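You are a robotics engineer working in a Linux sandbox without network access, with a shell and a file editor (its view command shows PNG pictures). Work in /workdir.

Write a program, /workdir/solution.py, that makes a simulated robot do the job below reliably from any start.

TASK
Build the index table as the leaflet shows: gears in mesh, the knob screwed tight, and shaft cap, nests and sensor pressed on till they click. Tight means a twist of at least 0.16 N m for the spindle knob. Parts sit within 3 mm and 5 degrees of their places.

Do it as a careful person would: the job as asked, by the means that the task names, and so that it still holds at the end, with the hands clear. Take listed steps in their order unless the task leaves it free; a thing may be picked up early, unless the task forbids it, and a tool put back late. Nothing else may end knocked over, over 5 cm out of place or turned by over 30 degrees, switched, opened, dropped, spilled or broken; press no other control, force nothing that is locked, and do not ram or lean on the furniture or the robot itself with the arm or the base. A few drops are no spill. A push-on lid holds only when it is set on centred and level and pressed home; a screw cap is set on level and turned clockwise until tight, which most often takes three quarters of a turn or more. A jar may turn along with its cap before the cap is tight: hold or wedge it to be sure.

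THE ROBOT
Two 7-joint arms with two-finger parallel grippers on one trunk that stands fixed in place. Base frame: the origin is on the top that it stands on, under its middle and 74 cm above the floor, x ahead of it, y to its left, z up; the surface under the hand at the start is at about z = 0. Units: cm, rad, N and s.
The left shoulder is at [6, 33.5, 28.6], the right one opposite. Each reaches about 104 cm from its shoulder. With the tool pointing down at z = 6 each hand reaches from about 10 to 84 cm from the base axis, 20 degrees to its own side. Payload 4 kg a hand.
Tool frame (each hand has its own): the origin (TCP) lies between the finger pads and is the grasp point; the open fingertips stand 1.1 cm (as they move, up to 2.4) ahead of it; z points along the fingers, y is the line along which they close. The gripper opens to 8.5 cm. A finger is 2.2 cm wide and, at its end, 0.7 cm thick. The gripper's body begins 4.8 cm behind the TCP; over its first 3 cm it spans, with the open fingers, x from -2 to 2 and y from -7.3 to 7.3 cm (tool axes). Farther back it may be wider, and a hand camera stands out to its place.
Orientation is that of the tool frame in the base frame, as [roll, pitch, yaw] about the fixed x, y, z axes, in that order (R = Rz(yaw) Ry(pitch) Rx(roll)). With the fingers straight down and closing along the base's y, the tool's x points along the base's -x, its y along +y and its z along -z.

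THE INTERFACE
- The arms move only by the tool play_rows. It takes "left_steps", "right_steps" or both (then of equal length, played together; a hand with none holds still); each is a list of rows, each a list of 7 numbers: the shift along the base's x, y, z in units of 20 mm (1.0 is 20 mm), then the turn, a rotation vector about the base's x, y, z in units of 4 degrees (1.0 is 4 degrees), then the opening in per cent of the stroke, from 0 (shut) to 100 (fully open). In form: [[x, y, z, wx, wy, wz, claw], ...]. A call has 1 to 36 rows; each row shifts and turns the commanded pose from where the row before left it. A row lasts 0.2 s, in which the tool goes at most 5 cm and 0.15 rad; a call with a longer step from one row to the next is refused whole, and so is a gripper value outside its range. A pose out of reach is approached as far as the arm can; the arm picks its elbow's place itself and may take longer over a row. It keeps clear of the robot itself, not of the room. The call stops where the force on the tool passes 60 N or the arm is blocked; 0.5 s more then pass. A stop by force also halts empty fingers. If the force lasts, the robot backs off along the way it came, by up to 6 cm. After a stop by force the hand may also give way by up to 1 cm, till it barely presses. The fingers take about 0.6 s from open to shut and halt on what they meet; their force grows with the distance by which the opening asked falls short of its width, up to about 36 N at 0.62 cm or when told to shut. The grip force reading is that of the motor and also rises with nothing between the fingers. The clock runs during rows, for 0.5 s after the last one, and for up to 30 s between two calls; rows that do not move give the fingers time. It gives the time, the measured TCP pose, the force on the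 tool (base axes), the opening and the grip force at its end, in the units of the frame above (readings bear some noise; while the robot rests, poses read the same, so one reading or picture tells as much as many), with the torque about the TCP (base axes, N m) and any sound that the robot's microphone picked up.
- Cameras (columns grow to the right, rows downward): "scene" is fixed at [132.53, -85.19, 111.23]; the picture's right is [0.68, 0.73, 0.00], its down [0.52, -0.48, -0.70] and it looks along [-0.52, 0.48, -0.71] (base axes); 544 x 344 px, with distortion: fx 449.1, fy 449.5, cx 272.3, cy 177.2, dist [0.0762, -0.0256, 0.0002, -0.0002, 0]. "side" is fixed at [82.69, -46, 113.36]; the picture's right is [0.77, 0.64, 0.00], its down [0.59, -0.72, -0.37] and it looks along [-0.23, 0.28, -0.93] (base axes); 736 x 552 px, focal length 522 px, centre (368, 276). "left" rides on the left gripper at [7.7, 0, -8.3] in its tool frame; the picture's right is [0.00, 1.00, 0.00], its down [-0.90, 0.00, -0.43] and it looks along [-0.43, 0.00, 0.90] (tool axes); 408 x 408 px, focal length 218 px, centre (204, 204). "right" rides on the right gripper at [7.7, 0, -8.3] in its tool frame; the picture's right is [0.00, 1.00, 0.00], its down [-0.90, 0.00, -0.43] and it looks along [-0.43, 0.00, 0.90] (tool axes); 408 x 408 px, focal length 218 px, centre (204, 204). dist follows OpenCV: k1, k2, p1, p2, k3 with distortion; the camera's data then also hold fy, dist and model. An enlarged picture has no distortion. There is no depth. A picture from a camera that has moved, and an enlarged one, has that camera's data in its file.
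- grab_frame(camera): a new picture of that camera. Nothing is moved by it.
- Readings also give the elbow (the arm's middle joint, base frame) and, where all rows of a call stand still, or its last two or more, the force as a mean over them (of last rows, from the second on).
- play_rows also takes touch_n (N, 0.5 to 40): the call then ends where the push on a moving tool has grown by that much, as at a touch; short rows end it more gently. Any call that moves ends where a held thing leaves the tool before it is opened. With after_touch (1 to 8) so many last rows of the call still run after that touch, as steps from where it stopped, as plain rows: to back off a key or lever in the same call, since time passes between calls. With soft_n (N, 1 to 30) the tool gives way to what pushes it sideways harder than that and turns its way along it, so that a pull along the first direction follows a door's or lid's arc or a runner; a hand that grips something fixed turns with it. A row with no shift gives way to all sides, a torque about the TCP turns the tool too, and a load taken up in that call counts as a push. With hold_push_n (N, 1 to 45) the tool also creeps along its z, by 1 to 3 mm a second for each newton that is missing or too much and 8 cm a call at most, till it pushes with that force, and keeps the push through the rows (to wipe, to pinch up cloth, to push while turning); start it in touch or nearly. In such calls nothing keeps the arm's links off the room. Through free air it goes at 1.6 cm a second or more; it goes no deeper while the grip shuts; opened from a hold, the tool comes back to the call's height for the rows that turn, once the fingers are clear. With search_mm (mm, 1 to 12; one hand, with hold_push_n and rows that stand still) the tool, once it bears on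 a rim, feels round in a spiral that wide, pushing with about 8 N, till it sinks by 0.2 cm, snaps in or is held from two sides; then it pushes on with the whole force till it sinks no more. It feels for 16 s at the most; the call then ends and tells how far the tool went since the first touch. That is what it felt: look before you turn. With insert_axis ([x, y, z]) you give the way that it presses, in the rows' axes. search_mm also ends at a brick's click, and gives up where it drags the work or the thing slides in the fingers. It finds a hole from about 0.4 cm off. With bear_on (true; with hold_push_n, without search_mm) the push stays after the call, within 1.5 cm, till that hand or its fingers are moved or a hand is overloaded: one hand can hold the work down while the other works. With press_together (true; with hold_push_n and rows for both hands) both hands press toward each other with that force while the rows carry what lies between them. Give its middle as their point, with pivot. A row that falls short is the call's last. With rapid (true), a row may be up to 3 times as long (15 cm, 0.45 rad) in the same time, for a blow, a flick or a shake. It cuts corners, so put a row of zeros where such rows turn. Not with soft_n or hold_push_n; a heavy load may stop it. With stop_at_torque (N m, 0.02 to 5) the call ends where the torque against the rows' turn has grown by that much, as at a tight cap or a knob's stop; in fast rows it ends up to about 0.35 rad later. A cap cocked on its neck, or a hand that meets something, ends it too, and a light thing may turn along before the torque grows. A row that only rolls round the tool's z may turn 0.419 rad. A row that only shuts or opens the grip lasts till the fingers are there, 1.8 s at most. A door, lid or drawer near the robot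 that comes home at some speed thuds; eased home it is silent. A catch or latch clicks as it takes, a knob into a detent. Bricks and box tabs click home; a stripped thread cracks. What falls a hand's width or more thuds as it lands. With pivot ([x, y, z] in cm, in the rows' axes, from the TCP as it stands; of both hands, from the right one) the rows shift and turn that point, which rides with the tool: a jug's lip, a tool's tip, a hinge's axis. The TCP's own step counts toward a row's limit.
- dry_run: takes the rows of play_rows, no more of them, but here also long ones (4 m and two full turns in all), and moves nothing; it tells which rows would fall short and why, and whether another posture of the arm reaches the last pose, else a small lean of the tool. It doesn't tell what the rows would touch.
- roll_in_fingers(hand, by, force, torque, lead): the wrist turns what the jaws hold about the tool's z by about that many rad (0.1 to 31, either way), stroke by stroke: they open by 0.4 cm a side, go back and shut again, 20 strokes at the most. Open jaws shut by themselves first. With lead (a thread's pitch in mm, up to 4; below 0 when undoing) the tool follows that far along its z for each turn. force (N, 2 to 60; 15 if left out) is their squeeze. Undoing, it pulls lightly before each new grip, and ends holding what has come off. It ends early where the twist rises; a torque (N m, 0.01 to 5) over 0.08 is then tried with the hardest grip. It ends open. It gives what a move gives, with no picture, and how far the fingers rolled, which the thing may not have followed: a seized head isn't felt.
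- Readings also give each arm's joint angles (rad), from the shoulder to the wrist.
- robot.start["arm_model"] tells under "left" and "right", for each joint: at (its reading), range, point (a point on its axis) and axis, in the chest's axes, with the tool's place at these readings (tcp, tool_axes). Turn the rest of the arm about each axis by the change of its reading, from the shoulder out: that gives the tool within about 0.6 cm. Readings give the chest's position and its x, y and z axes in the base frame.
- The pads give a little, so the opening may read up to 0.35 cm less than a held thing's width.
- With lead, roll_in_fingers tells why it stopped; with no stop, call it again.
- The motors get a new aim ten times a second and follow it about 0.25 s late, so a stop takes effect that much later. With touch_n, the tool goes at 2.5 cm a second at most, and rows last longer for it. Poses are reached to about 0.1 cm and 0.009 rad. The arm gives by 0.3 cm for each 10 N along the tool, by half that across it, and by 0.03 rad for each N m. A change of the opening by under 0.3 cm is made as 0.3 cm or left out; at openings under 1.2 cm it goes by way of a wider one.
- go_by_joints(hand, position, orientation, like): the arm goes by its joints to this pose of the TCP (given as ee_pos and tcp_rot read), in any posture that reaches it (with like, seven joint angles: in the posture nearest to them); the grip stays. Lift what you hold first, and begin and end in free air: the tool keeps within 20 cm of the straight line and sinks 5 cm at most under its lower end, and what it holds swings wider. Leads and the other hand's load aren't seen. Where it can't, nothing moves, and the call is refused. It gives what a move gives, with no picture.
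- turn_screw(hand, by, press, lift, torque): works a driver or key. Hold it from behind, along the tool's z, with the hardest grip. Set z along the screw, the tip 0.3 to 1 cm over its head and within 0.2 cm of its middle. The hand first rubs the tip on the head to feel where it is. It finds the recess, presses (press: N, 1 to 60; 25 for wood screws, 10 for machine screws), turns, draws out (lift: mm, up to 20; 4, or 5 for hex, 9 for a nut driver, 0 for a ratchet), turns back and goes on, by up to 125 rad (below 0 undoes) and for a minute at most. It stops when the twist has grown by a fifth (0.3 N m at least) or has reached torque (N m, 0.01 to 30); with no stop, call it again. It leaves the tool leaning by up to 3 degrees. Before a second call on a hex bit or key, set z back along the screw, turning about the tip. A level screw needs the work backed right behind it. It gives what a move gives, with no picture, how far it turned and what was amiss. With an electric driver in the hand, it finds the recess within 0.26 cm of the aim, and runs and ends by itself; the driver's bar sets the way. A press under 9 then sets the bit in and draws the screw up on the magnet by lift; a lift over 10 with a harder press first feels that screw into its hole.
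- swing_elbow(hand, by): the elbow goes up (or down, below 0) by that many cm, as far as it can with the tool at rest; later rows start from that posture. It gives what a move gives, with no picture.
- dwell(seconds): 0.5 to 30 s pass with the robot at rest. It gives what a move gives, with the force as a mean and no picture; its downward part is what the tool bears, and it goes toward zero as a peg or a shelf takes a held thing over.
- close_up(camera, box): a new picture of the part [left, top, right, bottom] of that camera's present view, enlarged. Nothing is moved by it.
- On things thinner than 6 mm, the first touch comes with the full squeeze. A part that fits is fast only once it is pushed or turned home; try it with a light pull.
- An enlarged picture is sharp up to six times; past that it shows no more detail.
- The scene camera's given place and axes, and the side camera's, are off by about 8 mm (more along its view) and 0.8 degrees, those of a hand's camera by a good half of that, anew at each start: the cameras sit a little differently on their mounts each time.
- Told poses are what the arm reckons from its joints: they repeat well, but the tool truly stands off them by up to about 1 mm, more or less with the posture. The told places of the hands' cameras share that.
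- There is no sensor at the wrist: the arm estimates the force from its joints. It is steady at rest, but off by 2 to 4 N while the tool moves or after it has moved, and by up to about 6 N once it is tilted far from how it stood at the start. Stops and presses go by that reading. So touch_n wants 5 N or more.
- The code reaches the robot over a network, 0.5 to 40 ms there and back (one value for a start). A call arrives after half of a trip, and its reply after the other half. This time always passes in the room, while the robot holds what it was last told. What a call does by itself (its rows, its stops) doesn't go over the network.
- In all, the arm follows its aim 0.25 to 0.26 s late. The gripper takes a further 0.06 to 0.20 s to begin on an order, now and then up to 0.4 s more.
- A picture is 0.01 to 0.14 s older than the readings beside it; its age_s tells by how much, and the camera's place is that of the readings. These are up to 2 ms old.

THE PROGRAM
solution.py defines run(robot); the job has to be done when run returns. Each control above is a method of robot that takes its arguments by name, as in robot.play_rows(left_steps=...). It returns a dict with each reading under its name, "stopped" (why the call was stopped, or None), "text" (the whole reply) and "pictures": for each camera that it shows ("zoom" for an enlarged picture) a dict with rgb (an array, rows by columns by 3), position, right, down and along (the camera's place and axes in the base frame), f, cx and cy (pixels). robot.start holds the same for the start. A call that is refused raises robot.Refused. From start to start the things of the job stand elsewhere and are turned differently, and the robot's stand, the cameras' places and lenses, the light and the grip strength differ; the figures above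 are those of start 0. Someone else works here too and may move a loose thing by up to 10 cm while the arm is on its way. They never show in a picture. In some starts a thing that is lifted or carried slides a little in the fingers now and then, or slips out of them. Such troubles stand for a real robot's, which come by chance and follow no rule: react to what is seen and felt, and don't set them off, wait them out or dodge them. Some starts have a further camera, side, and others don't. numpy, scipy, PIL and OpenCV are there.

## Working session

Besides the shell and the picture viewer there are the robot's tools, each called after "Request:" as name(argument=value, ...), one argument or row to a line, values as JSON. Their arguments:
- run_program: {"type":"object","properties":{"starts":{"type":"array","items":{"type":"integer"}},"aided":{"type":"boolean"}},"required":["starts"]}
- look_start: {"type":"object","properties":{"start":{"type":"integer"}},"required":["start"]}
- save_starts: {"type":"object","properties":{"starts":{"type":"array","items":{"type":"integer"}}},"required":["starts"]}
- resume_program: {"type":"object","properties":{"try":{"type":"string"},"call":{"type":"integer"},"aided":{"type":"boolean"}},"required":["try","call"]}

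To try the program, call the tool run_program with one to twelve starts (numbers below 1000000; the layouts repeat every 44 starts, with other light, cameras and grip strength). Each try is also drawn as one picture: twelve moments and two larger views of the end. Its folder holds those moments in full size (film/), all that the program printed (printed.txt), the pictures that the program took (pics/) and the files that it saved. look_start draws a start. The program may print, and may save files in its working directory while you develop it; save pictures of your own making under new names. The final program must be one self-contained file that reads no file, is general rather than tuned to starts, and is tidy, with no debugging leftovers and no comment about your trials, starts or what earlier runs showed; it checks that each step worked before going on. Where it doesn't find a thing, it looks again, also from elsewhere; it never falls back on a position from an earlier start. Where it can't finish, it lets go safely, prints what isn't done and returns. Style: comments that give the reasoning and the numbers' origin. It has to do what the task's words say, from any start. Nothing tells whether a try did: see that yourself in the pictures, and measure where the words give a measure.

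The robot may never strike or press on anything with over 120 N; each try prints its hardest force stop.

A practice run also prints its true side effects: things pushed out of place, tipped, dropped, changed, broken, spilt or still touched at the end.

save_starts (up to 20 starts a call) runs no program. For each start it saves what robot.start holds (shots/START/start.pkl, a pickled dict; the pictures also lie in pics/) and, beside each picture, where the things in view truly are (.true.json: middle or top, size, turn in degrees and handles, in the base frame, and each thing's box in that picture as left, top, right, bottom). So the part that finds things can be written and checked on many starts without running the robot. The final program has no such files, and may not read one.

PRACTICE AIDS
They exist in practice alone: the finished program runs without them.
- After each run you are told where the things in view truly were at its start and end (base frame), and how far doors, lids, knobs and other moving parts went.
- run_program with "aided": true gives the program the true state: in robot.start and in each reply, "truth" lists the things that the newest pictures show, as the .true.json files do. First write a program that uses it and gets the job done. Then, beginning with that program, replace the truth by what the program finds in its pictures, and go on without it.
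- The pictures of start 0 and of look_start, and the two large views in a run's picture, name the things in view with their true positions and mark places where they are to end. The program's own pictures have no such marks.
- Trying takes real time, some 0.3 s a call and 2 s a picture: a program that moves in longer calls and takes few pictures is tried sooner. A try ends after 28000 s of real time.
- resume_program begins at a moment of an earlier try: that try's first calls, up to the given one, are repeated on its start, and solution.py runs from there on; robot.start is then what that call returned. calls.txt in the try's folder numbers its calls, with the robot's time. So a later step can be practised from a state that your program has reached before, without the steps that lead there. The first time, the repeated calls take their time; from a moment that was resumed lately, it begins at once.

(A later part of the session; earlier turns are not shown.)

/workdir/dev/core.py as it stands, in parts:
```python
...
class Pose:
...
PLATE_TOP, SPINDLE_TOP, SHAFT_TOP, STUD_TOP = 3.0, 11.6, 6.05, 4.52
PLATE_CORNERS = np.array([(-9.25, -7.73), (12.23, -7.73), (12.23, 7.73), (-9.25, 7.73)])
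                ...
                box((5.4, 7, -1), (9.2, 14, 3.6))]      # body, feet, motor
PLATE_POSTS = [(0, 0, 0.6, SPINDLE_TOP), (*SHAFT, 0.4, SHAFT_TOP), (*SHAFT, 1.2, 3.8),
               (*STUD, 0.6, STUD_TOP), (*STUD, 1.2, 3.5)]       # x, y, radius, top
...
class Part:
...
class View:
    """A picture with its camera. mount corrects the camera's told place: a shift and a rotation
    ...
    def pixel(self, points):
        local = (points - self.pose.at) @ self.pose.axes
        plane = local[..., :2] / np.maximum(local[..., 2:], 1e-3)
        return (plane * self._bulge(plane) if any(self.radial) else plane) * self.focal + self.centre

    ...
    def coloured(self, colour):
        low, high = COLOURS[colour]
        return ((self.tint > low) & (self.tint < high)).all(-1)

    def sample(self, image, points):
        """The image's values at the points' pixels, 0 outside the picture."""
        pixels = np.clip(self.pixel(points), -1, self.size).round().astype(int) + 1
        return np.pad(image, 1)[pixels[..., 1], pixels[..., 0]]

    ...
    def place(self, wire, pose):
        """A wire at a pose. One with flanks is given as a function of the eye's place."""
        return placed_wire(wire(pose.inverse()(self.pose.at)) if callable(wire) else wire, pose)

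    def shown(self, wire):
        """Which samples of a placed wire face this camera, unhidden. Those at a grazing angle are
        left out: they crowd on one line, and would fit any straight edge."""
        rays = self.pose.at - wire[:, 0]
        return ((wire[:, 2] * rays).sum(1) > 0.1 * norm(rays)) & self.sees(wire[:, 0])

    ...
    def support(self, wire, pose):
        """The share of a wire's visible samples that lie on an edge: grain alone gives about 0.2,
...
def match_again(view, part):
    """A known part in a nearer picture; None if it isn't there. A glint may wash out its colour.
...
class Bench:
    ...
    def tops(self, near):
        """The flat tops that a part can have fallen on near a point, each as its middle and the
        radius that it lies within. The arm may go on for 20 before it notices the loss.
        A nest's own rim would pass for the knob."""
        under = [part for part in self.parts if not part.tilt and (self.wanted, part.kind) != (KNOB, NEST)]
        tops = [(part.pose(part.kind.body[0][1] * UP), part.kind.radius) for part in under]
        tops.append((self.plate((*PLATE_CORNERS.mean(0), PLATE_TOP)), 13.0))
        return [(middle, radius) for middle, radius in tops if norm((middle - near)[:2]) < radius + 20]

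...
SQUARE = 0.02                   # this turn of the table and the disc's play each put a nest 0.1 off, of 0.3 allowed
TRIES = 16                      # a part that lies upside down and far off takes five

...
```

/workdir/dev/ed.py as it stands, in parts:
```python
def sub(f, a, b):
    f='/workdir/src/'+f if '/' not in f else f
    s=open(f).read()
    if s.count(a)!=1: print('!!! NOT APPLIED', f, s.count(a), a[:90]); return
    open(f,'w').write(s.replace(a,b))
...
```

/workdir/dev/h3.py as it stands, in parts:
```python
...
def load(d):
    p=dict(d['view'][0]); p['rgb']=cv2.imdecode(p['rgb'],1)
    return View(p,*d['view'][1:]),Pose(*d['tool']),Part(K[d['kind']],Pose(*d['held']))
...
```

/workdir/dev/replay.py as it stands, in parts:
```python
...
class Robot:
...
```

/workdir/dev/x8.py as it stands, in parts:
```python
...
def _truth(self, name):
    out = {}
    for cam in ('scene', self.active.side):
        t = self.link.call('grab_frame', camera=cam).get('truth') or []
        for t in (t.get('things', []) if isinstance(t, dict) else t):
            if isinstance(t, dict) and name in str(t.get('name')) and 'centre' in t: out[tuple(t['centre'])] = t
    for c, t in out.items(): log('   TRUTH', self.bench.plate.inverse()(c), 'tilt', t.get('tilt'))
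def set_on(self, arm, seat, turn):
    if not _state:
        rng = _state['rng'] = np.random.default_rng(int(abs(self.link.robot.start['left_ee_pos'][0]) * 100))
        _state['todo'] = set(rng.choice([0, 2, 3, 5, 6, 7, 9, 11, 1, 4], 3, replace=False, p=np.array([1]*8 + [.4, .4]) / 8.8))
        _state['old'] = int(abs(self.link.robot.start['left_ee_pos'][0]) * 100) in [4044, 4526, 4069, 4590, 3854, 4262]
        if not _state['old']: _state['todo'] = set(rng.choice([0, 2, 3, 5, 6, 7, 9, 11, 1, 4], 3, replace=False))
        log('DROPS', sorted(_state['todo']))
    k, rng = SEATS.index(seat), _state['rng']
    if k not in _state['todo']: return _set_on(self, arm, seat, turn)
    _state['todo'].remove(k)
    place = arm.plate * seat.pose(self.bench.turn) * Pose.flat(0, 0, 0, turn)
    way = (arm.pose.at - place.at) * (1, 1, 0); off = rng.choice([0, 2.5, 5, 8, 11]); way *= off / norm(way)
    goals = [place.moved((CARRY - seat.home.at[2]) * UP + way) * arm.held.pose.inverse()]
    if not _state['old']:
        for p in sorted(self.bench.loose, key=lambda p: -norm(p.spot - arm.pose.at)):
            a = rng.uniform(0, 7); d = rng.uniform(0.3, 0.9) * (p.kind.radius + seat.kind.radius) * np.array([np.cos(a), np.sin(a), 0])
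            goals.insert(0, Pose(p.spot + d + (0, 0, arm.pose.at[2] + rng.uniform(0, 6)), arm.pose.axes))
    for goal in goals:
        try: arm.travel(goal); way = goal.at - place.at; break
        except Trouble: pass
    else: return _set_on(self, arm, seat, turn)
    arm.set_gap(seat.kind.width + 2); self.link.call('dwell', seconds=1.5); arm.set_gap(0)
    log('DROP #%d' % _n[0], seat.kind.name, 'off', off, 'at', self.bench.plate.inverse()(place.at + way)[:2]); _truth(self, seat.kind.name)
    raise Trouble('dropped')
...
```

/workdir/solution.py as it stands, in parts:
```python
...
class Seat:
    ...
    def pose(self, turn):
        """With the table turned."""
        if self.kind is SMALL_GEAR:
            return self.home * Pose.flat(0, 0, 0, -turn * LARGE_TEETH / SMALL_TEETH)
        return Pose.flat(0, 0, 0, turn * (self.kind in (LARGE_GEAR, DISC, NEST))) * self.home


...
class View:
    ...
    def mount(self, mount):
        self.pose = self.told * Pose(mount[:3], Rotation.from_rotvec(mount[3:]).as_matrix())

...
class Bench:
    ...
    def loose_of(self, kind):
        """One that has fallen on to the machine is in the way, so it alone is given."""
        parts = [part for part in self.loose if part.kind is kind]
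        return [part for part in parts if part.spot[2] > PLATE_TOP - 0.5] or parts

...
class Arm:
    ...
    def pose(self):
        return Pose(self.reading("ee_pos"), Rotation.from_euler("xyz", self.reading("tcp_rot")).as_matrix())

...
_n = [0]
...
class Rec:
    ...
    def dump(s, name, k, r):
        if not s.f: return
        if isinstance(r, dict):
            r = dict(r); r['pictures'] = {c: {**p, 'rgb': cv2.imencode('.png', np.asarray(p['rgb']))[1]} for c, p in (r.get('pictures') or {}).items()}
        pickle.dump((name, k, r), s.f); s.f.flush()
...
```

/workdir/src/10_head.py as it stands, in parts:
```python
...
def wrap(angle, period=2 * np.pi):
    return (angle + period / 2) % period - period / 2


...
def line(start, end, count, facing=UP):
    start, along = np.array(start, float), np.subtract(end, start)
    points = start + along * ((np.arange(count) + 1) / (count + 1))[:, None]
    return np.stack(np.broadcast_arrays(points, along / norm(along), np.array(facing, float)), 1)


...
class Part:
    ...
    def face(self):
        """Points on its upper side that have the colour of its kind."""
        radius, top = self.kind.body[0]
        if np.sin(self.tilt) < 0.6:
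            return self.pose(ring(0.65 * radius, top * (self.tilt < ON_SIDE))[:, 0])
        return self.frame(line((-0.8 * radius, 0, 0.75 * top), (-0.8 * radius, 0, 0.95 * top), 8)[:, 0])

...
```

```bash
cd /workdir && cat dev/replay.py; grep -n "take\|TROUBLE\|blob" runs/034_start211/dev.txt | sed -n 14,60p | cut -c1-150
```

```text
"""replay.py RUNDIR : runs the current solution.py against a recorded try (pictures drawn to dev/draw)."""
import sys,os,pickle,cv2,runpy,shutil,numpy as np
def records(d):
    out=[]
    with open(d+'/log.pkl','rb') as f:
        while True:
            try: out.append(pickle.load(f))
            except EOFError: return out
def decode(r):
    r=dict(r); r['pictures']={c:{**p,'rgb':cv2.imdecode(p['rgb'],1)} for c,p in r['pictures'].items()}; return r
class End(BaseException): pass
class Robot:
    class Refused(Exception): pass
    def __init__(s,d): s.log=records(d); s.start=decode(s.log[0][2]); s.i=0
    def __getattr__(s,name):
        def f(**k):
            s.i+=1
            if s.i>=len(s.log): raise End('end of log')
            n,a,r=s.log[s.i]
            if n!=name: raise End(f'diverged at {s.i}: {name} instead of {n}')
            if isinstance(r,str): raise s.Refused(r)
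            return decode(r)
        return f
if __name__=='__main__':
    os.environ['REPLAY']='1'
    if 'NODRAW' not in os.environ:
        D=os.environ['DRAW']=os.environ.get('DRAWDIR','/workdir/dev/draw'); shutil.rmtree(D,True); os.makedirs(D)
    try: runpy.run_path(sys.argv[2] if len(sys.argv)>2 else '/workdir/solution.py')['run'](Robot(sys.argv[1]))
    except End as e: print(e)
16:  blob #42 grey [49.2  17.07] w 1.4 -> None
17:  blob #45 grey [44.53 67.59] w 4.7 -> ('nest', array([44.43, 67.58]), 0, 0)
18:  blob #46 grey [21.95 59.68] w 4.6 -> ('nest', array([22.01, 59.56]), 0, 0)
19:  blob #47 grey [24.77 67.86] w 4.5 -> ('nest', array([24.96, 67.66]), 0, 0)
20:  blob #48 grey [19.77 48.2 ] w 4.4 -> ('nest', array([19.82, 48.21]), 0, 0)
21:  blob #49 grey [47.8  42.23] w 4.0 -> None
22:  blob #50 grey [47.62 47.33] w 3.7 -> None
23:  blob #51 grey [48.14 37.51] w 3.3 -> None
24:  blob #52 grey [47.51 50.73] w 2.1 -> None
25:  blob #55 grey [ 23.59 -24.17] w 11.6 -> None
26:  blob #58 grey [ 22.87 -23.82] w 12.1 -> None
27:  blob #58 grey [47.69 49.85] w 1.2 -> None
28:  blob #63 grey [54.13  8.16] w 6.1 -> None
29:  blob #64 grey [70.7  38.05] w 5.0 -> None
30:  blob #65 grey [49.08 25.99] w 4.4 -> None
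31:  blob #66 grey [71.87 31.92] w 2.0 -> None
32:  blob #66 grey [73.   41.15] w 1.4 -> None
33:  blob #66 grey [74.06 32.65] w 1.2 -> None
34:  blob #66 grey [73.87 37.53] w 1.2 -> None
35:  blob #70 grey [47.8  40.03] w 4.2 -> None
36:  blob #71 grey [47.64 43.55] w 1.7 -> None
37:  blob #72 grey [48.09 33.91] w 1.6 -> None
38:  blob #73 grey [47.94 36.27] w 1.6 -> None
39:  blob #74 grey [50.15  9.94] w 1.5 -> None
40:  blob #74 grey [48.42 25.82] w 1.4 -> None
41:  blob #77 grey [48.55 34.83] w 1.4 -> None
42:  blob #77 grey [48.55 33.25] w 1.4 -> None
43:  blob #77 grey [48.73 31.68] w 1.4 -> None
44:  blob #80 grey [73.86 38.61] w 2.6 -> None
45:  blob #81 grey [74.03 44.9 ] w 1.7 -> None
46:  blob #85 grey [ 23.61 -24.21] w 11.6 -> ('large gear', array([ 23.46, -24.52]), 66, 0)
48:  take right bearing [13.79  9.    0.  ] tilt 0.0  sq 0
50:STAGE take by ends bearing lean 0.8 short 0.7 to [33.6  33.31  1.  ]
51:  take left bearing [ 34.29 -36.45   0.  ] tilt 1.6 ENDS sq 0.3
56:  blob #124 grey [33.59 33.26] w 1.6 -> ('bearing', array([33.51, 34.27]), -45, 91)
57:  TROUBLE no arm can take the bearing
59:  take left bearing [33.86 33.92  0.  ] tilt 1.6 ENDS sq 0.3
61:  take left bearing [34.54 62.64  0.  ] tilt 1.6  sq 0.3
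62:  blob #140 grey [31.54 62.67] w 2.3 -> ('bearing', array([34.4 , 61.53]), 151, 90)
63:  TROUBLE the bearing isn't where it was
65:  take left bearing [33.96 61.78  0.  ] tilt 1.6  sq 0.3
66:  blob #147 grey [55.    1.77] w 4.5 -> None
67:  blob #148 grey [35.72 60.36] w 3.1 -> ('bearing', array([33.54, 62.01]), -29, 90)
68:  TROUBLE the bearing isn't where it was
70:  take left bearing [33.97 61.76  0.  ] tilt 1.6  sq 0.3
71:  blob #155 grey [47.74 51.37] w 1.5 -> None
72:  TROUBLE the bearing isn't where it was
```

```bash
cd /workdir && sed -n 1,149p src/20_vision.py
```

```text
# ---------------------------------------------------------------- pictures

FIXED = 1e-4    # the spread of a parameter that is known
DARK = 14       # under this grey level the grain drowns most edges


class View:
    """A picture with its camera. mount corrects the camera's told place: a shift and a rotation
    vector in the camera's own axes. balls and solids are what may stand in the line of sight."""

    def __init__(self, picture, mount=np.zeros(6), balls=np.zeros((0, 4)), solids=(), bench_tint=None):
        self.rgb, self.balls, self.solids = np.asarray(picture["rgb"]), balls, list(solids)
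        u, _, vt = np.linalg.svd(np.array([picture["right"], picture["down"], picture["along"]]).T)
        self.told = Pose(np.array(picture["position"], float), u @ vt)
        self.focal = np.array([picture["f"], picture.get("fy", picture["f"])])
        self.centre = np.array([picture["cx"], picture["cy"]]) - 0.5     # pixel centres are whole numbers
        self.radial = picture.get("dist", (0.0, 0.0))[:2]
        self.size = np.array(self.rgb.shape[1::-1])
        self.smooth = cv2.GaussianBlur(self.rgb.astype(np.float32), (0, 0), 0.9)
        self.mount(mount)
        # The offset of 6 grey levels keeps the grain of dark pixels from passing for colour.
        logs = np.log(cv2.GaussianBlur(self.smooth, (0, 0), 0.6) + 6)
        tint = logs[..., ::2] - logs[..., 1:2]
        if bench_tint is None:
            # The bench top is the picture's main pale green: (-0.25, -0.16), give or take 0.15 of cast.
            lit = tint[logs[..., 1] > np.log(40)][::5]
            trials = grid(span(0.3, 0.02), span(0.3, 0.02)) + (-0.25, -0.16)
            counts = np.array([(norm(lit[::9] - trial) < 0.04).sum() for trial in trials])
            bench_tint = trials[np.argmax((counts + 1) * np.exp(-(norm(trials - trials.mean(0)) / 0.2) ** 2))]
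        self.bench_tint, self.tint = bench_tint, tint - bench_tint

    def balance(self, bench_pixels):
        offset = np.median(self.tint[bench_pixels], 0)
        self.bench_tint, self.tint = self.bench_tint + offset, self.tint - offset

    def mount(self, mount):
        self.pose = self.told * Pose(mount[:3], Rotation.from_rotvec(mount[3:]).as_matrix())

    def _bulge(self, plane):
        r2 = np.minimum((plane ** 2).sum(-1, keepdims=True), 1.5)
        return 1 + self.radial[0] * r2 + self.radial[1] * r2 ** 2

    def pixel(self, points):
        local = (points - self.pose.at) @ self.pose.axes
        plane = local[..., :2] / np.maximum(local[..., 2:], 1e-3)
        return (plane * self._bulge(plane) if any(self.radial) else plane) * self.focal + self.centre

    def ray(self, pixels):
        plane = bent = (pixels - self.centre) / self.focal
        for _ in range(4 * any(self.radial)):
            plane = bent / self._bulge(plane)
        rays = np.concatenate([plane, np.ones_like(plane[..., :1])], -1) @ self.pose.axes.T
        return rays / norm(rays)[..., None]

    def ground(self, pixels, z):
        rays = self.ray(pixels)
        return self.pose.at + rays * (z - self.pose.at[2]) / np.minimum(rays[..., 2:], -1e-3)

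    def scale(self, point):
        """Pixels to the cm at a point."""
        return self.focal[0] / max((point - self.pose.at) @ self.pose.axes[:, 2], 1.0)

    def inside(self, pixels, border=0):
        return ((pixels >= border) & (pixels <= self.size - 1 - border)).all(-1)

    def sees(self, points):
        return self.inside(self.pixel(points), 3) & in_sight(self.pose.at, points, self.balls, self.solids)

    def coloured(self, colour):
        low, high = COLOURS[colour]
        return ((self.tint > low) & (self.tint < high)).all(-1)

    def sample(self, image, points):
        """The image's values at the points' pixels, 0 outside the picture."""
        pixels = np.clip(self.pixel(points), -1, self.size).round().astype(int) + 1
        return np.pad(image, 1)[pixels[..., 1], pixels[..., 0]]

    def open_pixels(self, z, balls=None, solids=None):
        """The pixels whose sight reaches down to the height z; worked out on a coarser raster."""
        columns, rows = (np.linspace(1, n - 2, n // 3) for n in self.size)
        points = self.ground(grid(rows, columns)[:, ::-1], z)
        free = in_sight(self.pose.at, points, self.balls if balls is None else balls, solids or self.solids)
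        free = free.reshape(len(rows), -1)
        return cv2.resize(free.astype(np.uint8), tuple(map(int, self.size))) > 0

    def place(self, wire, pose):
        """A wire at a pose. One with flanks is given as a function of the eye's place."""
        return placed_wire(wire(pose.inverse()(self.pose.at)) if callable(wire) else wire, pose)

    def shown(self, wire):
        """Which samples of a placed wire face this camera, unhidden. Those at a grazing angle are
        left out: they crowd on one line, and would fit any straight edge."""
        rays = self.pose.at - wire[:, 0]
        return ((wire[:, 2] * rays).sum(1) > 0.1 * norm(rays)) & self.sees(wire[:, 0])

    def across(self, wire):
        """The samples' pixels, and the picture's unit vectors along and across their edges."""
        pixels = self.pixel(wire[:, 0])
        along = self.pixel(wire[:, 0] + 0.01 * wire[:, 1]) - pixels
        along /= norm(along)[:, None] + 1e-9
        return pixels, along, along[:, ::-1] * (1, -1)

    def edges(self, wire, reach):
        """For each sample the nearby edge across it, within reach pixels: its pixel, its normal
        and whether there is one. Colour edges count as much as those of brightness."""
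        pixels, along, normal = self.across(wire)
        steps = span(reach + 1, 0.5)
        profile = 0
        for side in (-1.5, 0, 1.5):
            spots = (pixels + side * along)[:, None] + steps[:, None] * normal[:, None]
            spots = np.clip(spots, -9, 9999).astype(np.float32)
            profile = profile + cv2.remap(self.smooth, spots[..., 0], spots[..., 1], cv2.INTER_CUBIC) / 3
        slope = norm(profile[:, 2:] - profile[:, :-2])
        middle, steps = slope[:, 1:-1], steps[2:-2]
        peaks = (middle >= slope[:, 2:]) & (middle > slope[:, :-2]) & (middle > 2.5)    # above the grain
        worth = peaks * np.sqrt(middle) * np.exp(-0.7 * (steps / reach) ** 2)
        best, each = worth.argmax(1), np.arange(len(wire))
        before, peak, after = (slope[each, best + k] for k in range(3))
        offset = steps[best] + 0.25 * (before - after) / np.minimum(before - 2 * peak + after, -1e-6)
        found = (worth.max(1) > 0) & self.inside(pixels, reach + 2)
        return pixels + np.where(found, offset, 0)[:, None] * normal, normal, found

    def support(self, wire, pose):
        """The share of a wire's visible samples that lie on an edge: grain alone gives about 0.2,
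        a true fit over 0.7. Where both sides of a sample are black, a missing edge tells little."""
        wire = self.place(wire, pose)
        wire = wire[self.shown(wire)]
        if len(wire) < 8:
            return 0.0
        pixels, normal, found = self.edges(wire, 4)
        hits = found & (norm(pixels - self.pixel(wire[:, 0])) < 1.0)
        sides = (self.pixel(wire[:, 0]) + np.multiply.outer((-4, 4), normal)).astype(np.float32)
        lit = cv2.remap(self.smooth, sides[..., 0], sides[..., 1], cv2.INTER_LINEAR).max((0, 2)) > DARK
        return hits.sum() / np.where(hits | lit, 1, 0.3).sum()

    def search(self, wire, guesses, half, step, axes=np.eye(3)[:2]):
        """The best pose on rasters round the guesses, shifted along two axes."""
        return self.scan(wire, guesses, grid(*(span(each, step) for each in np.broadcast_to(half, 2))) @ axes, step)

    def scan(self, wire, guesses, shifts, step):
        """Of the guesses with any of the shifts, which lie a step apart, the pose whose samples
        meet the most contrast across their edges and not along them."""
        sigma = max(0.6 * step * self.scale(guesses[0].at), 0.6)
        blurred = cv2.GaussianBlur(self.smooth, (0, 0), sigma)
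        gx, gy = (cv2.Sobel(blurred, -1, *order) * np.hypot(sigma, 1) / 8 for order in ((1, 0), (0, 1)))
        # Doubled angles make an edge's two polarities alike; 3 grey levels is a faint edge.
        power = (gx ** 2 + gy ** 2).sum(-1)
        weight = 1 / (power + 3 * np.sqrt(power) + 1)
        cos2, sin2 = (gx ** 2 - gy ** 2).sum(-1) * weight, (2 * gx * gy).sum(-1) * weight
```

```bash
cd /workdir/dev && cat > again.py <<'E'
"""again.py RUN: replays with the run's own build, and saves what each take of a fallen part saw"""
import sys,os,numpy as np,pickle,importlib.util
os.environ['REPLAY']='1'
from replay import *
run=sys.argv[1]
spec=importlib.util.spec_from_file_location('sol','../runs/%s/solution.py'%run); S=importlib.util.module_from_spec(spec); sys.modules['sol']=S; spec.loader.exec_module(S)
S.log=lambda *a:None
pl=lambda p:p and (p.kind.name,p.pose.at.copy(),p.pose.axes.copy())
last={}; out=[]
_view=S.Arm.view
def view(arm,picture):
    v=_view(arm,picture); v.args=dict(picture=picture,mount=arm.mount.copy(),balls=v.balls,solids=v.solids,tint=arm.bench_tint); last['arm']=arm; return v
S.Arm.view=view
_stock=S.take_stock
def stock(arm):
    v=_stock(arm); last['wide']=v; return v
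S.take_stock=stock
_again=S.match_again
def again(v,part):
    r=_again(v,part)
    if part.tilt:
        b=last['arm'].bench
        out.append(dict(n=S._n[0],zoom=v.args,wide=last['wide'].args,part=pl(part),seen=pl(r),kept=part in b.loose,others=[pl(p) for p in b.loose_of(part.kind)]))
        print(S._n[0],part.kind.name,part.spot,'seen',r and r.spot,'kept',part in b.loose,flush=True); pickle.dump(out,open('ag_%s.pkl'%run,'wb'))
    return r
S.match_again=again
try: S.run(Robot('../runs/'+run))
except End as e: print(e)
E
export OMP_NUM_THREADS=1; (timeout 570 python again.py 034_start211 > /tmp/a1.txt 2>&1 &); timeout 570 python again.py 034_start203 > /tmp/a2.txt 2>&1; cat /tmp/a1.txt /tmp/a2.txt | cut -c1-120
```

```text
111 bearing [ 34.29 -36.45   0.  ] seen [ 34.29 -36.05   0.  ] kept True
128 bearing [33.86 33.92  0.  ] seen [34.3  34.06  0.  ] kept True
141 bearing [34.54 62.64  0.  ] seen [33.95 61.78  0.  ] kept False
149 bearing [33.96 61.78  0.  ] seen [33.97 61.76  0.  ] kept False
156 bearing [33.97 61.76  0.  ] seen [33.93 61.8   0.  ] kept False
184 bearing [33.82 61.62  0.  ] seen [33.95 61.75  0.  ] kept False
190 bearing [33.94 61.74  0.  ] seen [33.95 61.79 -0.  ] kept False
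195 bearing [33.96 61.79 -0.  ] seen [34.41 62.62 -0.  ] kept True
207 bearing [10.54 62.58  0.  ] seen [10.4  61.61  0.  ] kept True
213 bearing [10.4  61.61  0.  ] seen [10.53 61.64  0.  ] kept True
220 bearing [10.53 61.64  0.  ] seen [10.39 61.65  0.  ] kept False
225 bearing [10.39 61.64  0.  ] seen [10.56 61.64  0.  ] kept True
231 bearing [10.56 61.64  0.  ] seen [10.42 61.63  0.  ] kept True
237 bearing [10.42 61.63  0.  ] seen [10.53 61.65  0.  ] kept True
244 bearing [10.53 61.65  0.  ] seen [10.4  61.64  0.  ] kept False
Not done: fitting the bearing, fitting the large gear, fitting the small gear, fitting the shaft cap, fitting the index 
real 309 cpu 303 rss 243
69 bearing [21.4  14.51  0.  ] seen [21.25 14.5   0.  ] kept True
86 bearing [24.8  -0.59  0.  ] seen [24.79 -0.61  0.  ] kept True
98 bearing [15.4  -6.47  0.  ] seen [15.36 -6.17  0.  ] kept False
122 bearing [15.37 -6.04 -0.  ] seen None kept False
132 bearing [15.32 -6.09 -0.  ] seen [15.37 -6.15 -0.  ] kept True
146 bearing [ 27.45 -12.48   0.  ] seen [ 27.17 -12.74   0.  ] kept False
153 bearing [ 27.17 -12.74   0.  ] seen [ 27.2 -12.7   0. ] kept False
161 bearing [ 27.2 -12.7   0. ] seen [ 27.18 -12.76   0.  ] kept False
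173 bearing [ 27.12 -12.65   0.  ] seen [ 27.19 -12.71   0.  ] kept True
188 bearing [  3.39 -15.48   0.  ] seen [  3.01 -15.72   0.  ] kept False
205 bearing [  2.97 -15.64   0.  ] seen [  2.98 -15.79   0.  ] kept True
219 bearing [18.41  5.51  0.  ] seen [18.42  5.67  0.  ] kept False
253 bearing [18.23  5.6   0.  ] seen [18.41  5.64  0.  ] kept True
266 bearing [ 45.5  -30.41   0.  ] seen [ 45.44 -30.4    0.  ] kept False
271 bearing [ 45.44 -30.4    0.  ] seen [ 45.41 -30.4    0.  ] kept True
284 bearing [ 60.38 -30.44   0.  ] seen [ 60.32 -30.5    0.  ] kept True
Not done: fitting the bearing, fitting the large gear, fitting the small gear, fitting the shaft cap, fitting the index 
real 504 cpu 493 rss 237
```

```bash
cd /workdir/dev && cat > again2.py <<'E'
import sys,pickle,cv2,numpy as np,core as C
K={k.name:k for k in C.KINDS}
P=lambda p:p and C.Part(K[p[0]],C.Pose(p[1],p[2]))
V=lambda a:C.View(a['picture'],a['mount'],a['balls'],a['solids'],a['tint'])
def draw(v,parts,S=260,crop=None):
    im=(255*(v.rgb[:,:,::-1]/255.)**.6).astype(np.uint8).copy(); k=1
    if crop is not None:
        c=np.clip(v.pixel(crop),45,363).astype(int); im=im[c[1]-45:c[1]+45,c[0]-45:c[0]+45]; o=c-45; k=S/90
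    else: o=np.zeros(2); k=S/408
    im=cv2.resize(im,(S,S),interpolation=cv2.INTER_AREA if k<1 else cv2.INTER_CUBIC)
    for p,col,face in parts:
        if p is None: continue
        w=v.place(p.wire,p.pose); pts=p.face() if face else w[v.shown(w),0]
        for u in (v.pixel(pts)-o+.5)*k-.5: cv2.circle(im,(int(u[0]*16),int(u[1]*16)),12,col,-1,cv2.LINE_AA,4)
    return im
if __name__=='__main__':
    ims=[]
    for a in sys.argv[1:]:
        run,ns=a.split(':'); ns=set(map(int,ns.split(',')))
        for d in pickle.load(open('ag_%s.pkl'%run,'rb')):
            if d['n'] not in ns: continue
            p,s=P(d['part']),P(d['seen']); w,z=V(d['wide']),V(d['zoom'])
            a=draw(w,[(p,(0,0,255),1)],crop=p.middle); b=draw(z,[(s,(255,0,255),0)])
            cv2.putText(a,'%d kept %d'%(d['n'],d['kept']),(3,14),0,.5,(0,255,255),1); ims+=[a,b]
    while len(ims)%6: ims.append(0*ims[0])
    cv2.imwrite('a.png',np.vstack([np.hstack(ims[i:i+6]) for i in range(0,len(ims),6)]))
E
python again2.py 034_start211:141,149,156,207,213,220 034_start203:98,122,146,153,188,266
```

```text
(no output)
```

View /workdir/dev/a.png

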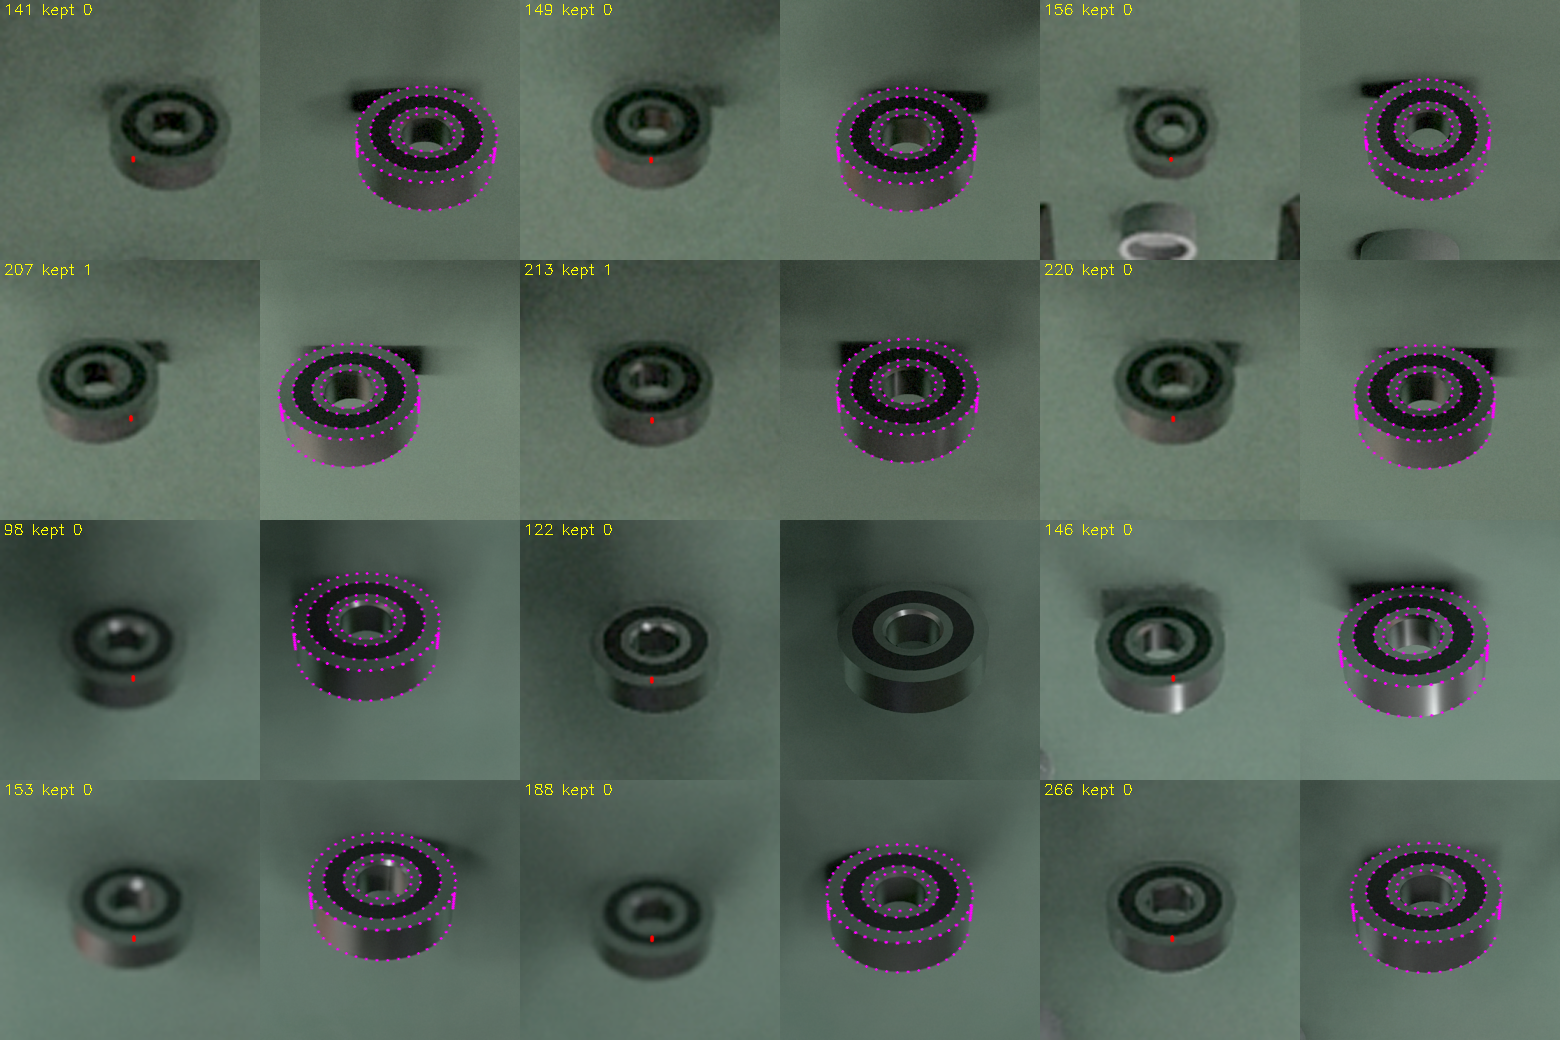

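```bash
cd /workdir/dev && export OMP_NUM_THREADS=1; ls ../runs/*/log.pkl | cut -d/ -f3 | cut -c1-3 | uniq -c | tr '\n' ' '; (for s in 207 258; do timeout 500 python again.py 034_start$s; done > /tmp/a1.txt 2>&1 &); for s in 219; do timeout 280 python again.py 034_start$s; done > /tmp/a2.txt 2>&1; timeout 420 python again.py 034_start200 > /tmp/a3.txt 2>&1; ls ag_*
```

```text
      8 008       4 009       3 010      10 011       4 014       1 015      12 017       6 019      12 020       2 021      12 022      12 023      12 024      12 025      12 027      12 030       6 034 ag_034_start200.pkl
ag_034_start203.pkl
ag_034_start207.pkl
ag_034_start211.pkl
ag_034_start219.pkl
ag_034_start258.pkl
```

```bash
cd /workdir && for s in 207 219 258; do echo "=== $s"; grep "STAGE\|TROUBLE\|tilt [123]" runs/034_start$s/dev.txt | grep -v "^STEP" | cut -c1-90 | uniq -c | awk '{$1=($1>1?"x"$1:"");print}' | sed 's/TROUBLE the//; s/np.int64//g; s/tilt 1.6//' | head -42; done
```

```text
=== 207
 STAGES [(0), (5), (6)]
 STAGE take by ends bearing lean 0.48 short 0.7 to [40.16 10.93 1. ]
 take right bearing [ 25.42 -27.55 0. ]  ENDS sq 0.3
 STAGED #77 bearing [40.16 10.93 1. ] plate [11.1 11.2]
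 TROUBLE no arm can take the bearing
 take left bearing [40.12 10.99 0. ]  ENDS sq 0.3
 take left bearing [31.47 59.49 0. ]  sq 0.3
  bearing has to be taken another way
 take left bearing [31.38 59.52 0. ]  sq 0.3
  bearing has to be taken another way
 take left bearing [31.48 59.52 0. ]  sq 0.3
  bearing isn't where it was
 take left bearing [31.38 59.55 0. ]  sq 0.3
  bearing isn't where it was
 take left bearing [31.49 59.53 0. ]  sq 0.3
  bearing isn't where it was
 take left bearing [31.38 59.52 0. ]  sq 0.3
  bearing isn't where it was
 take left bearing [31.46 59.56 0. ]  sq 0.3
  bearing has to be taken another way
 take left bearing [31.51 59.49 0. ]  sq 0.3
 take left bearing [40.41 71.44 0. ]  sq 0.3
 STAGE take by ends collar lean 0.48 short 0.7 to [4.93 4.55 1. ]
 take right collar [ 25.46 -27.5 0. ]  ENDS sq 0.3
 STAGE failed the collar has to be taken another way
 take left collar [ 25.53 -27.52 0. ]  sq 0
 take left collar [34.54 44.55 0. ]  sq 0
 STAGE take by ends spindle knob lean 0.8 short 0 to [ 7.92 -26.86 1. ]
 take right spindle knob [ 25.59 -27.43 0. ]  ENDS sq 0.3
 STAGE failed the spindle knob has to be taken another way
 take left spindle knob [ 25.66 -27.85 0. ]  sq 0
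  spindle knob has to be taken another way
 take left spindle knob [ 25.55 -27.32 0. ]  sq 0.0
=== 219
 STAGES [(3), (5), (6)]
 STAGE failed no lean
 STAGE take by ends collar lean -0.16 short 0 to [36.08 -4.87 1. ]
 take left collar [ 17.73 -24.27 0. ]  ENDS sq 0.3
 STAGED #184 collar [36.08 -4.87 1. ] plate [19.91 19.92]
 take left collar [36. -4.87 0. ]  ENDS sq 0
 take left collar [24.05 -5.08 0. ]  sq 0
  left arm was stopped on its way: stopped (left hand): the held thing left th
 STAGE take by ends spindle knob lean 0.48 short 0.7 to [ 5.37 -4.06 1. ]
 take left spindle knob [32.44 45.92 0. ]  ENDS sq 0.3
 STAGE failed the spindle knob has to be taken another way
 take right spindle knob [32.28 45.71 0. ]  sq 0
  spindle knob has to be taken another way
 take left spindle knob [32.52 45.95 0. ]  sq 0.0
=== 258
  right arm finds no free way
 STAGES [(3), (5), (6)]
  right hand was stopped on its way up
 STAGE failed no lean
 STAGE take by ends collar lean 0.16 short 0 to [27.59 18.02 1. ]
 take left collar [23.46 -0.63 0. ]  ENDS sq 0.3
 STAGED #289 collar [27.59 18.02 1. ] plate [-41.2 3.5]
 take right collar [27.57 17.88 0. ]  sq 0
  collar has to be taken another way
 take right collar [27.45 18.01 0. ]  sq 0.0
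 STAGE take by ends spindle knob lean 0.0 short 0 to [ 15.87 -11.82 1. ]
 take left spindle knob [23.45 -0.7 0. ]  ENDS sq 0.3
 STAGE failed the spindle knob has to be taken another way
 take right spindle knob [23.05 -0.92 0. ]  sq 0
  spindle knob has to be taken another way
 take left spindle knob [23.26 -0.71 0. ]  sq 0.0
```

```bash
cd /workdir/dev && cat > again3.py <<'E'
from again2 import *
import glob
np.set_printoptions(precision=2,suppress=True)
for f in sorted(glob.glob('ag_*.pkl')):
    for d in pickle.load(open(f,'rb')):
        p=P(d['part']); w,z=V(d['wide']),V(d['zoom'])
        if len(sys.argv)>1 and p.kind.name not in sys.argv[1:]: continue
        s=C.match_again(z,p); o=P(d['seen'])
        g=lambda s:'None' if not s else 'dyaw %5.2f tilt %.2f'%(C.wrap(s.yaw-p.yaw),s.tilt)
        ref=s or o or p
        print(f[-7:-4],d['n'],p.kind.name[:8].ljust(8),'old',g(o),'kept',int(d['kept']),'| new',g(s),'bench %.1f'%w.sample(w.coloured('bench'),p.face()).mean(),'col %.1f'%z.sample(z.coloured(p.kind.colour),ref.face()).mean(),'sup %.2f'%z.support(ref.wire,ref.pose))
E
cd .. && PYTHONPATH=dev python - <<'E'
from ed import *
sub('10_head.py','''        """Points on its upper side that have the colour of its kind."""''','''        """Points on its upper side that have the colour of its kind; upright faces may mirror the bench."""''')
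sub('10_head.py','line((-0.8 * radius, 0, 0.75 * top), (-0.8 * radius, 0, 0.95 * top), 8)','line((-0.95 * radius, 0, self.kind.bright), (-0.95 * radius, 0, top), 8)')
E
dev/build.sh dev/wrap.py dev/x10.py; cd dev; OMP_NUM_THREADS=1 python again3.py
```

```text
200 96 bearing  old dyaw -0.01 tilt 1.57 kept 1 | new dyaw -0.01 tilt 1.57 bench 0.0 col 1.0 sup 1.00
200 115 bearing  old dyaw  0.00 tilt 1.57 kept 1 | new dyaw  0.00 tilt 1.57 bench 0.0 col 1.0 sup 0.84
200 129 bearing  old dyaw  3.14 tilt 1.57 kept 0 | new dyaw -0.00 tilt 1.57 bench 0.0 col 1.0 sup 0.94
200 136 bearing  old dyaw  3.14 tilt 1.58 kept 0 | new dyaw -0.00 tilt 1.57 bench 0.4 col 1.0 sup 0.93
200 157 bearing  old dyaw  3.14 tilt 1.58 kept 1 | new dyaw -0.00 tilt 1.57 bench 0.0 col 1.0 sup 0.94
200 163 bearing  old dyaw -3.14 tilt 1.58 kept 0 | new dyaw  0.00 tilt 1.56 bench 0.2 col 0.9 sup 0.95
200 174 bearing  old dyaw -0.00 tilt 1.56 kept 1 | new dyaw -0.00 tilt 1.56 bench 0.0 col 1.0 sup 0.81
200 265 small ge old None kept 1 | new dyaw -3.14 tilt 1.58 bench 0.0 col 1.0 sup 0.70
203 69 bearing  old dyaw -0.01 tilt 1.57 kept 1 | new dyaw -0.01 tilt 1.57 bench 0.0 col 1.0 sup 0.98
203 86 bearing  old dyaw  0.00 tilt 1.57 kept 1 | new dyaw  0.00 tilt 1.57 bench 0.0 col 1.0 sup 0.97
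203 98 bearing  old dyaw  3.14 tilt 1.57 kept 0 | new dyaw -0.00 tilt 1.57 bench 0.2 col 0.9 sup 0.80
203 122 bearing  old None kept 0 | new dyaw -0.00 tilt 1.57 bench 0.2 col 0.5 sup 0.79
203 132 bearing  old dyaw -0.00 tilt 1.57 kept 1 | new dyaw -0.00 tilt 1.57 bench 0.1 col 1.0 sup 0.91
203 146 bearing  old dyaw  3.14 tilt 1.57 kept 0 | new dyaw  0.00 tilt 1.57 bench 0.0 col 1.0 sup 0.97
203 153 bearing  old dyaw -3.14 tilt 1.57 kept 0 | new dyaw  0.00 tilt 1.57 bench 0.2 col 0.9 sup 0.86
203 161 bearing  old dyaw  3.14 tilt 1.58 kept 0 | new dyaw -0.00 tilt 1.57 bench 0.0 col 0.9 sup 0.93
203 173 bearing  old dyaw  0.00 tilt 1.57 kept 1 | new dyaw  0.00 tilt 1.57 bench 0.0 col 1.0 sup 0.86
203 188 bearing  old dyaw  3.14 tilt 1.57 kept 0 | new dyaw -0.00 tilt 1.57 bench 0.6 col 0.9 sup 0.83
203 205 bearing  old dyaw  0.00 tilt 1.57 kept 1 | new dyaw  0.00 tilt 1.57 bench 0.0 col 1.0 sup 0.86
203 219 bearing  old dyaw -3.13 tilt 1.57 kept 0 | new dyaw  0.01 tilt 1.57 bench 0.4 col 0.9 sup 0.76
203 253 bearing  old dyaw -0.01 tilt 1.57 kept 1 | new dyaw -0.01 tilt 1.57 bench 0.0 col 1.0 sup 0.94
203 266 bearing  old dyaw  3.14 tilt 1.57 kept 0 | new dyaw -0.00 tilt 1.57 bench 0.1 col 1.0 sup 0.87
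203 271 bearing  old dyaw  0.00 tilt 1.57 kept 1 | new dyaw  0.00 tilt 1.57 bench 0.0 col 1.0 sup 0.88
203 284 bearing  old dyaw  0.00 tilt 1.56 kept 1 | new dyaw  0.00 tilt 1.56 bench 0.0 col 1.0 sup 0.80
207 68 bearing  old dyaw -0.00 tilt 1.57 kept 1 | new dyaw -0.00 tilt 1.57 bench 0.0 col 1.0 sup 0.82
207 97 bearing  old dyaw  0.01 tilt 1.57 kept 1 | new dyaw  0.01 tilt 1.57 bench 0.0 col 1.0 sup 0.98
207 110 bearing  old dyaw -3.14 tilt 1.57 kept 1 | new dyaw  0.01 tilt 1.57 bench 0.0 col 1.0 sup 0.95
207 116 bearing  old dyaw  3.14 tilt 1.57 kept 1 | new dyaw -0.00 tilt 1.57 bench 0.0 col 1.0 sup 0.88
207 123 bearing  old dyaw  3.14 tilt 1.57 kept 0 | new dyaw  0.00 tilt 1.57 bench 0.1 col 1.0 sup 0.94
207 130 bearing  old dyaw -3.14 tilt 1.57 kept 0 | new dyaw -0.00 tilt 1.57 bench 0.0 col 1.0 sup 0.89
207 137 bearing  old dyaw -3.14 tilt 1.57 kept 0 | new dyaw  0.00 tilt 1.57 bench 0.0 col 1.0 sup 0.96
207 143 bearing  old dyaw  3.14 tilt 1.58 kept 0 | new dyaw -0.00 tilt 1.57 bench 0.2 col 0.9 sup 0.89
207 153 bearing  old dyaw -3.14 tilt 1.57 kept 1 | new dyaw  0.00 tilt 1.57 bench 0.1 col 1.0 sup 0.87
207 158 bearing  old dyaw  0.00 tilt 1.57 kept 1 | new dyaw  0.00 tilt 1.57 bench 0.0 col 1.0 sup 0.87
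207 171 bearing  old dyaw  0.00 tilt 1.57 kept 1 | new dyaw  0.00 tilt 1.57 bench 0.0 col 1.0 sup 0.72
207 288 collar   old dyaw -3.13 tilt 1.57 kept 1 | new dyaw -3.13 tilt 1.57 bench 0.0 col 1.0 sup 0.89
207 296 collar   old dyaw  0.00 tilt 1.57 kept 1 | new dyaw  0.00 tilt 1.57 bench 0.0 col 1.0 sup 0.97
207 309 collar   old dyaw -0.00 tilt 1.57 kept 1 | new dyaw -0.00 tilt 1.57 bench 0.0 col 1.0 sup 0.91
207 360 spindle  old dyaw -3.13 tilt 1.59 kept 1 | new dyaw -3.13 tilt 1.59 bench 0.0 col 1.0 sup 0.65
207 368 spindle  old dyaw  3.12 tilt 1.57 kept 1 | new dyaw  3.12 tilt 1.57 bench 0.0 col 1.0 sup 0.66
207 374 spindle  old dyaw  0.00 tilt 1.57 kept 1 | new dyaw  0.00 tilt 1.57 bench 0.0 col 1.0 sup 0.87
211 111 bearing  old dyaw -0.01 tilt 1.57 kept 1 | new dyaw -0.01 tilt 1.57 bench 0.6 col 1.0 sup 1.00
211 128 bearing  old dyaw -0.01 tilt 1.55 kept 1 | new dyaw -0.01 tilt 1.55 bench 0.0 col 1.0 sup 0.52
211 141 bearing  old dyaw -3.13 tilt 1.57 kept 0 | new dyaw  0.01 tilt 1.57 bench 1.0 col 1.0 sup 0.93
211 149 bearing  old dyaw -3.14 tilt 1.57 kept 0 | new dyaw  0.00 tilt 1.57 bench 0.0 col 1.0 sup 0.94
211 156 bearing  old dyaw  3.14 tilt 1.57 kept 0 | new dyaw -0.00 tilt 1.57 bench 0.2 col 0.9 sup 0.89
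211 184 bearing  old dyaw -3.12 tilt 1.57 kept 0 | new dyaw  0.02 tilt 1.57 bench 0.0 col 0.9 sup 0.89
211 190 bearing  old dyaw  3.14 tilt 1.57 kept 0 | new dyaw -0.00 tilt 1.57 bench 0.1 col 1.0 sup 0.90
211 195 bearing  old dyaw  0.01 tilt 1.57 kept 1 | new dyaw  0.01 tilt 1.57 bench 0.0 col 1.0 sup 0.62
211 207 bearing  old dyaw -3.14 tilt 1.57 kept 1 | new dyaw  0.00 tilt 1.57 bench 0.6 col 1.0 sup 0.88
211 213 bearing  old dyaw  3.14 tilt 1.57 kept 1 | new dyaw -0.00 tilt 1.57 bench 0.1 col 1.0 sup 0.88
211 220 bearing  old dyaw -3.14 tilt 1.57 kept 0 | new dyaw  0.00 tilt 1.57 bench 0.1 col 1.0 sup 0.94
211 225 bearing  old dyaw  3.14 tilt 1.57 kept 1 | new dyaw -0.00 tilt 1.57 bench 0.2 col 1.0 sup 0.74
211 231 bearing  old dyaw  3.14 tilt 1.57 kept 1 | new dyaw  0.00 tilt 1.57 bench 0.2 col 1.0 sup 0.94
211 237 bearing  old dyaw -3.14 tilt 1.57 kept 1 | new dyaw  0.00 tilt 1.57 bench 0.1 col 1.0 sup 0.77
211 244 bearing  old dyaw  3.14 tilt 1.57 kept 0 | new dyaw -0.00 tilt 1.57 bench 0.1 col 1.0 sup 0.91
219 176 collar   old dyaw  0.00 tilt 1.57 kept 1 | new dyaw  0.00 tilt 1.57 bench 0.0 col 1.0 sup 0.87
219 190 collar   old dyaw -0.00 tilt 1.57 kept 1 | new dyaw -0.00 tilt 1.57 bench 0.0 col 1.0 sup 0.85
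219 202 collar   old dyaw  0.01 tilt 1.57 kept 1 | new dyaw  0.01 tilt 1.57 bench 0.0 col 1.0 sup 0.90
219 246 spindle  old dyaw -3.13 tilt 1.57 kept 1 | new dyaw -3.13 tilt 1.57 bench 0.1 col 0.9 sup 0.86
219 255 spindle  old dyaw  3.14 tilt 1.57 kept 1 | new dyaw  3.14 tilt 1.57 bench 0.1 col 1.0 sup 0.70
219 264 spindle  old dyaw  0.01 tilt 1.57 kept 1 | new dyaw  0.01 tilt 1.57 bench 0.0 col 1.0 sup 0.82
258 281 collar   old dyaw -0.00 tilt 1.57 kept 1 | new dyaw -0.00 tilt 1.57 bench 0.0 col 1.0 sup 0.89
258 299 collar   old dyaw -3.14 tilt 1.57 kept 1 | new dyaw -3.14 tilt 1.57 bench 0.0 col 1.0 sup 0.88
258 304 collar   old dyaw  0.00 tilt 1.57 kept 1 | new dyaw  0.00 tilt 1.57 bench 0.0 col 1.0 sup 0.91
258 353 spindle  old dyaw  3.13 tilt 1.58 kept 1 | new dyaw  3.13 tilt 1.58 bench 0.1 col 0.9 sup 0.86
258 360 spindle  old dyaw -3.14 tilt 1.58 kept 1 | new dyaw -3.14 tilt 1.58 bench 0.1 col 1.0 sup 0.77
258 368 spindle  old dyaw -0.01 tilt 1.57 kept 1 | new dyaw -0.01 tilt 1.57 bench 0.0 col 1.0 sup 0.86
```

```bash
cd /workdir && PYTHONPATH=dev python - <<'E'
from ed import *
sub('40_arm.py','''        tops.append((self.plate((*PLATE_CORNERS.mean(0), PLATE_TOP)), 13.0))
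''','''        tops += [(self.plate(foot), 3.5) for foot in PLATE_FEET]
        tops.append((self.plate((*PLATE_CORNERS.mean(0), PLATE_TOP)), 13.0))
''')
sub('10_head.py','''PLATE_POSTS = [''','''PLATE_FEET = [(-10.6, 0, 0.6), (13.6, 0, 0.6)]       # the middles of what stands out from under the body
PLATE_POSTS = [''')
sub('60_job.py','TRIES = 16                      # a part that lies upside down and far off takes five','TRIES = 24                      # a part that has rolled against something far off takes up to ten')
E
python - <<'E'
s=open('/workdir/dev/x8.py').read()
s=s.replace("_state['todo'] = set(rng.choice([0, 2, 3, 5, 6, 7, 9, 11, 1, 4], 3, replace=False))","_state['todo'] = set(rng.choice([0, 2, 3, 5, 6, 7, 9, 11], 2, replace=False))").replace("; _truth(self, seat.kind.name)","")
open('/workdir/dev/x11.py','w').write(s)
E
dev/build.sh dev/wrap.py dev/x10.py dev/x11.py && python dev/undef.py dev/core.py | tail -3
```

```text
unused globals ['run']
unused methods []
long []
```

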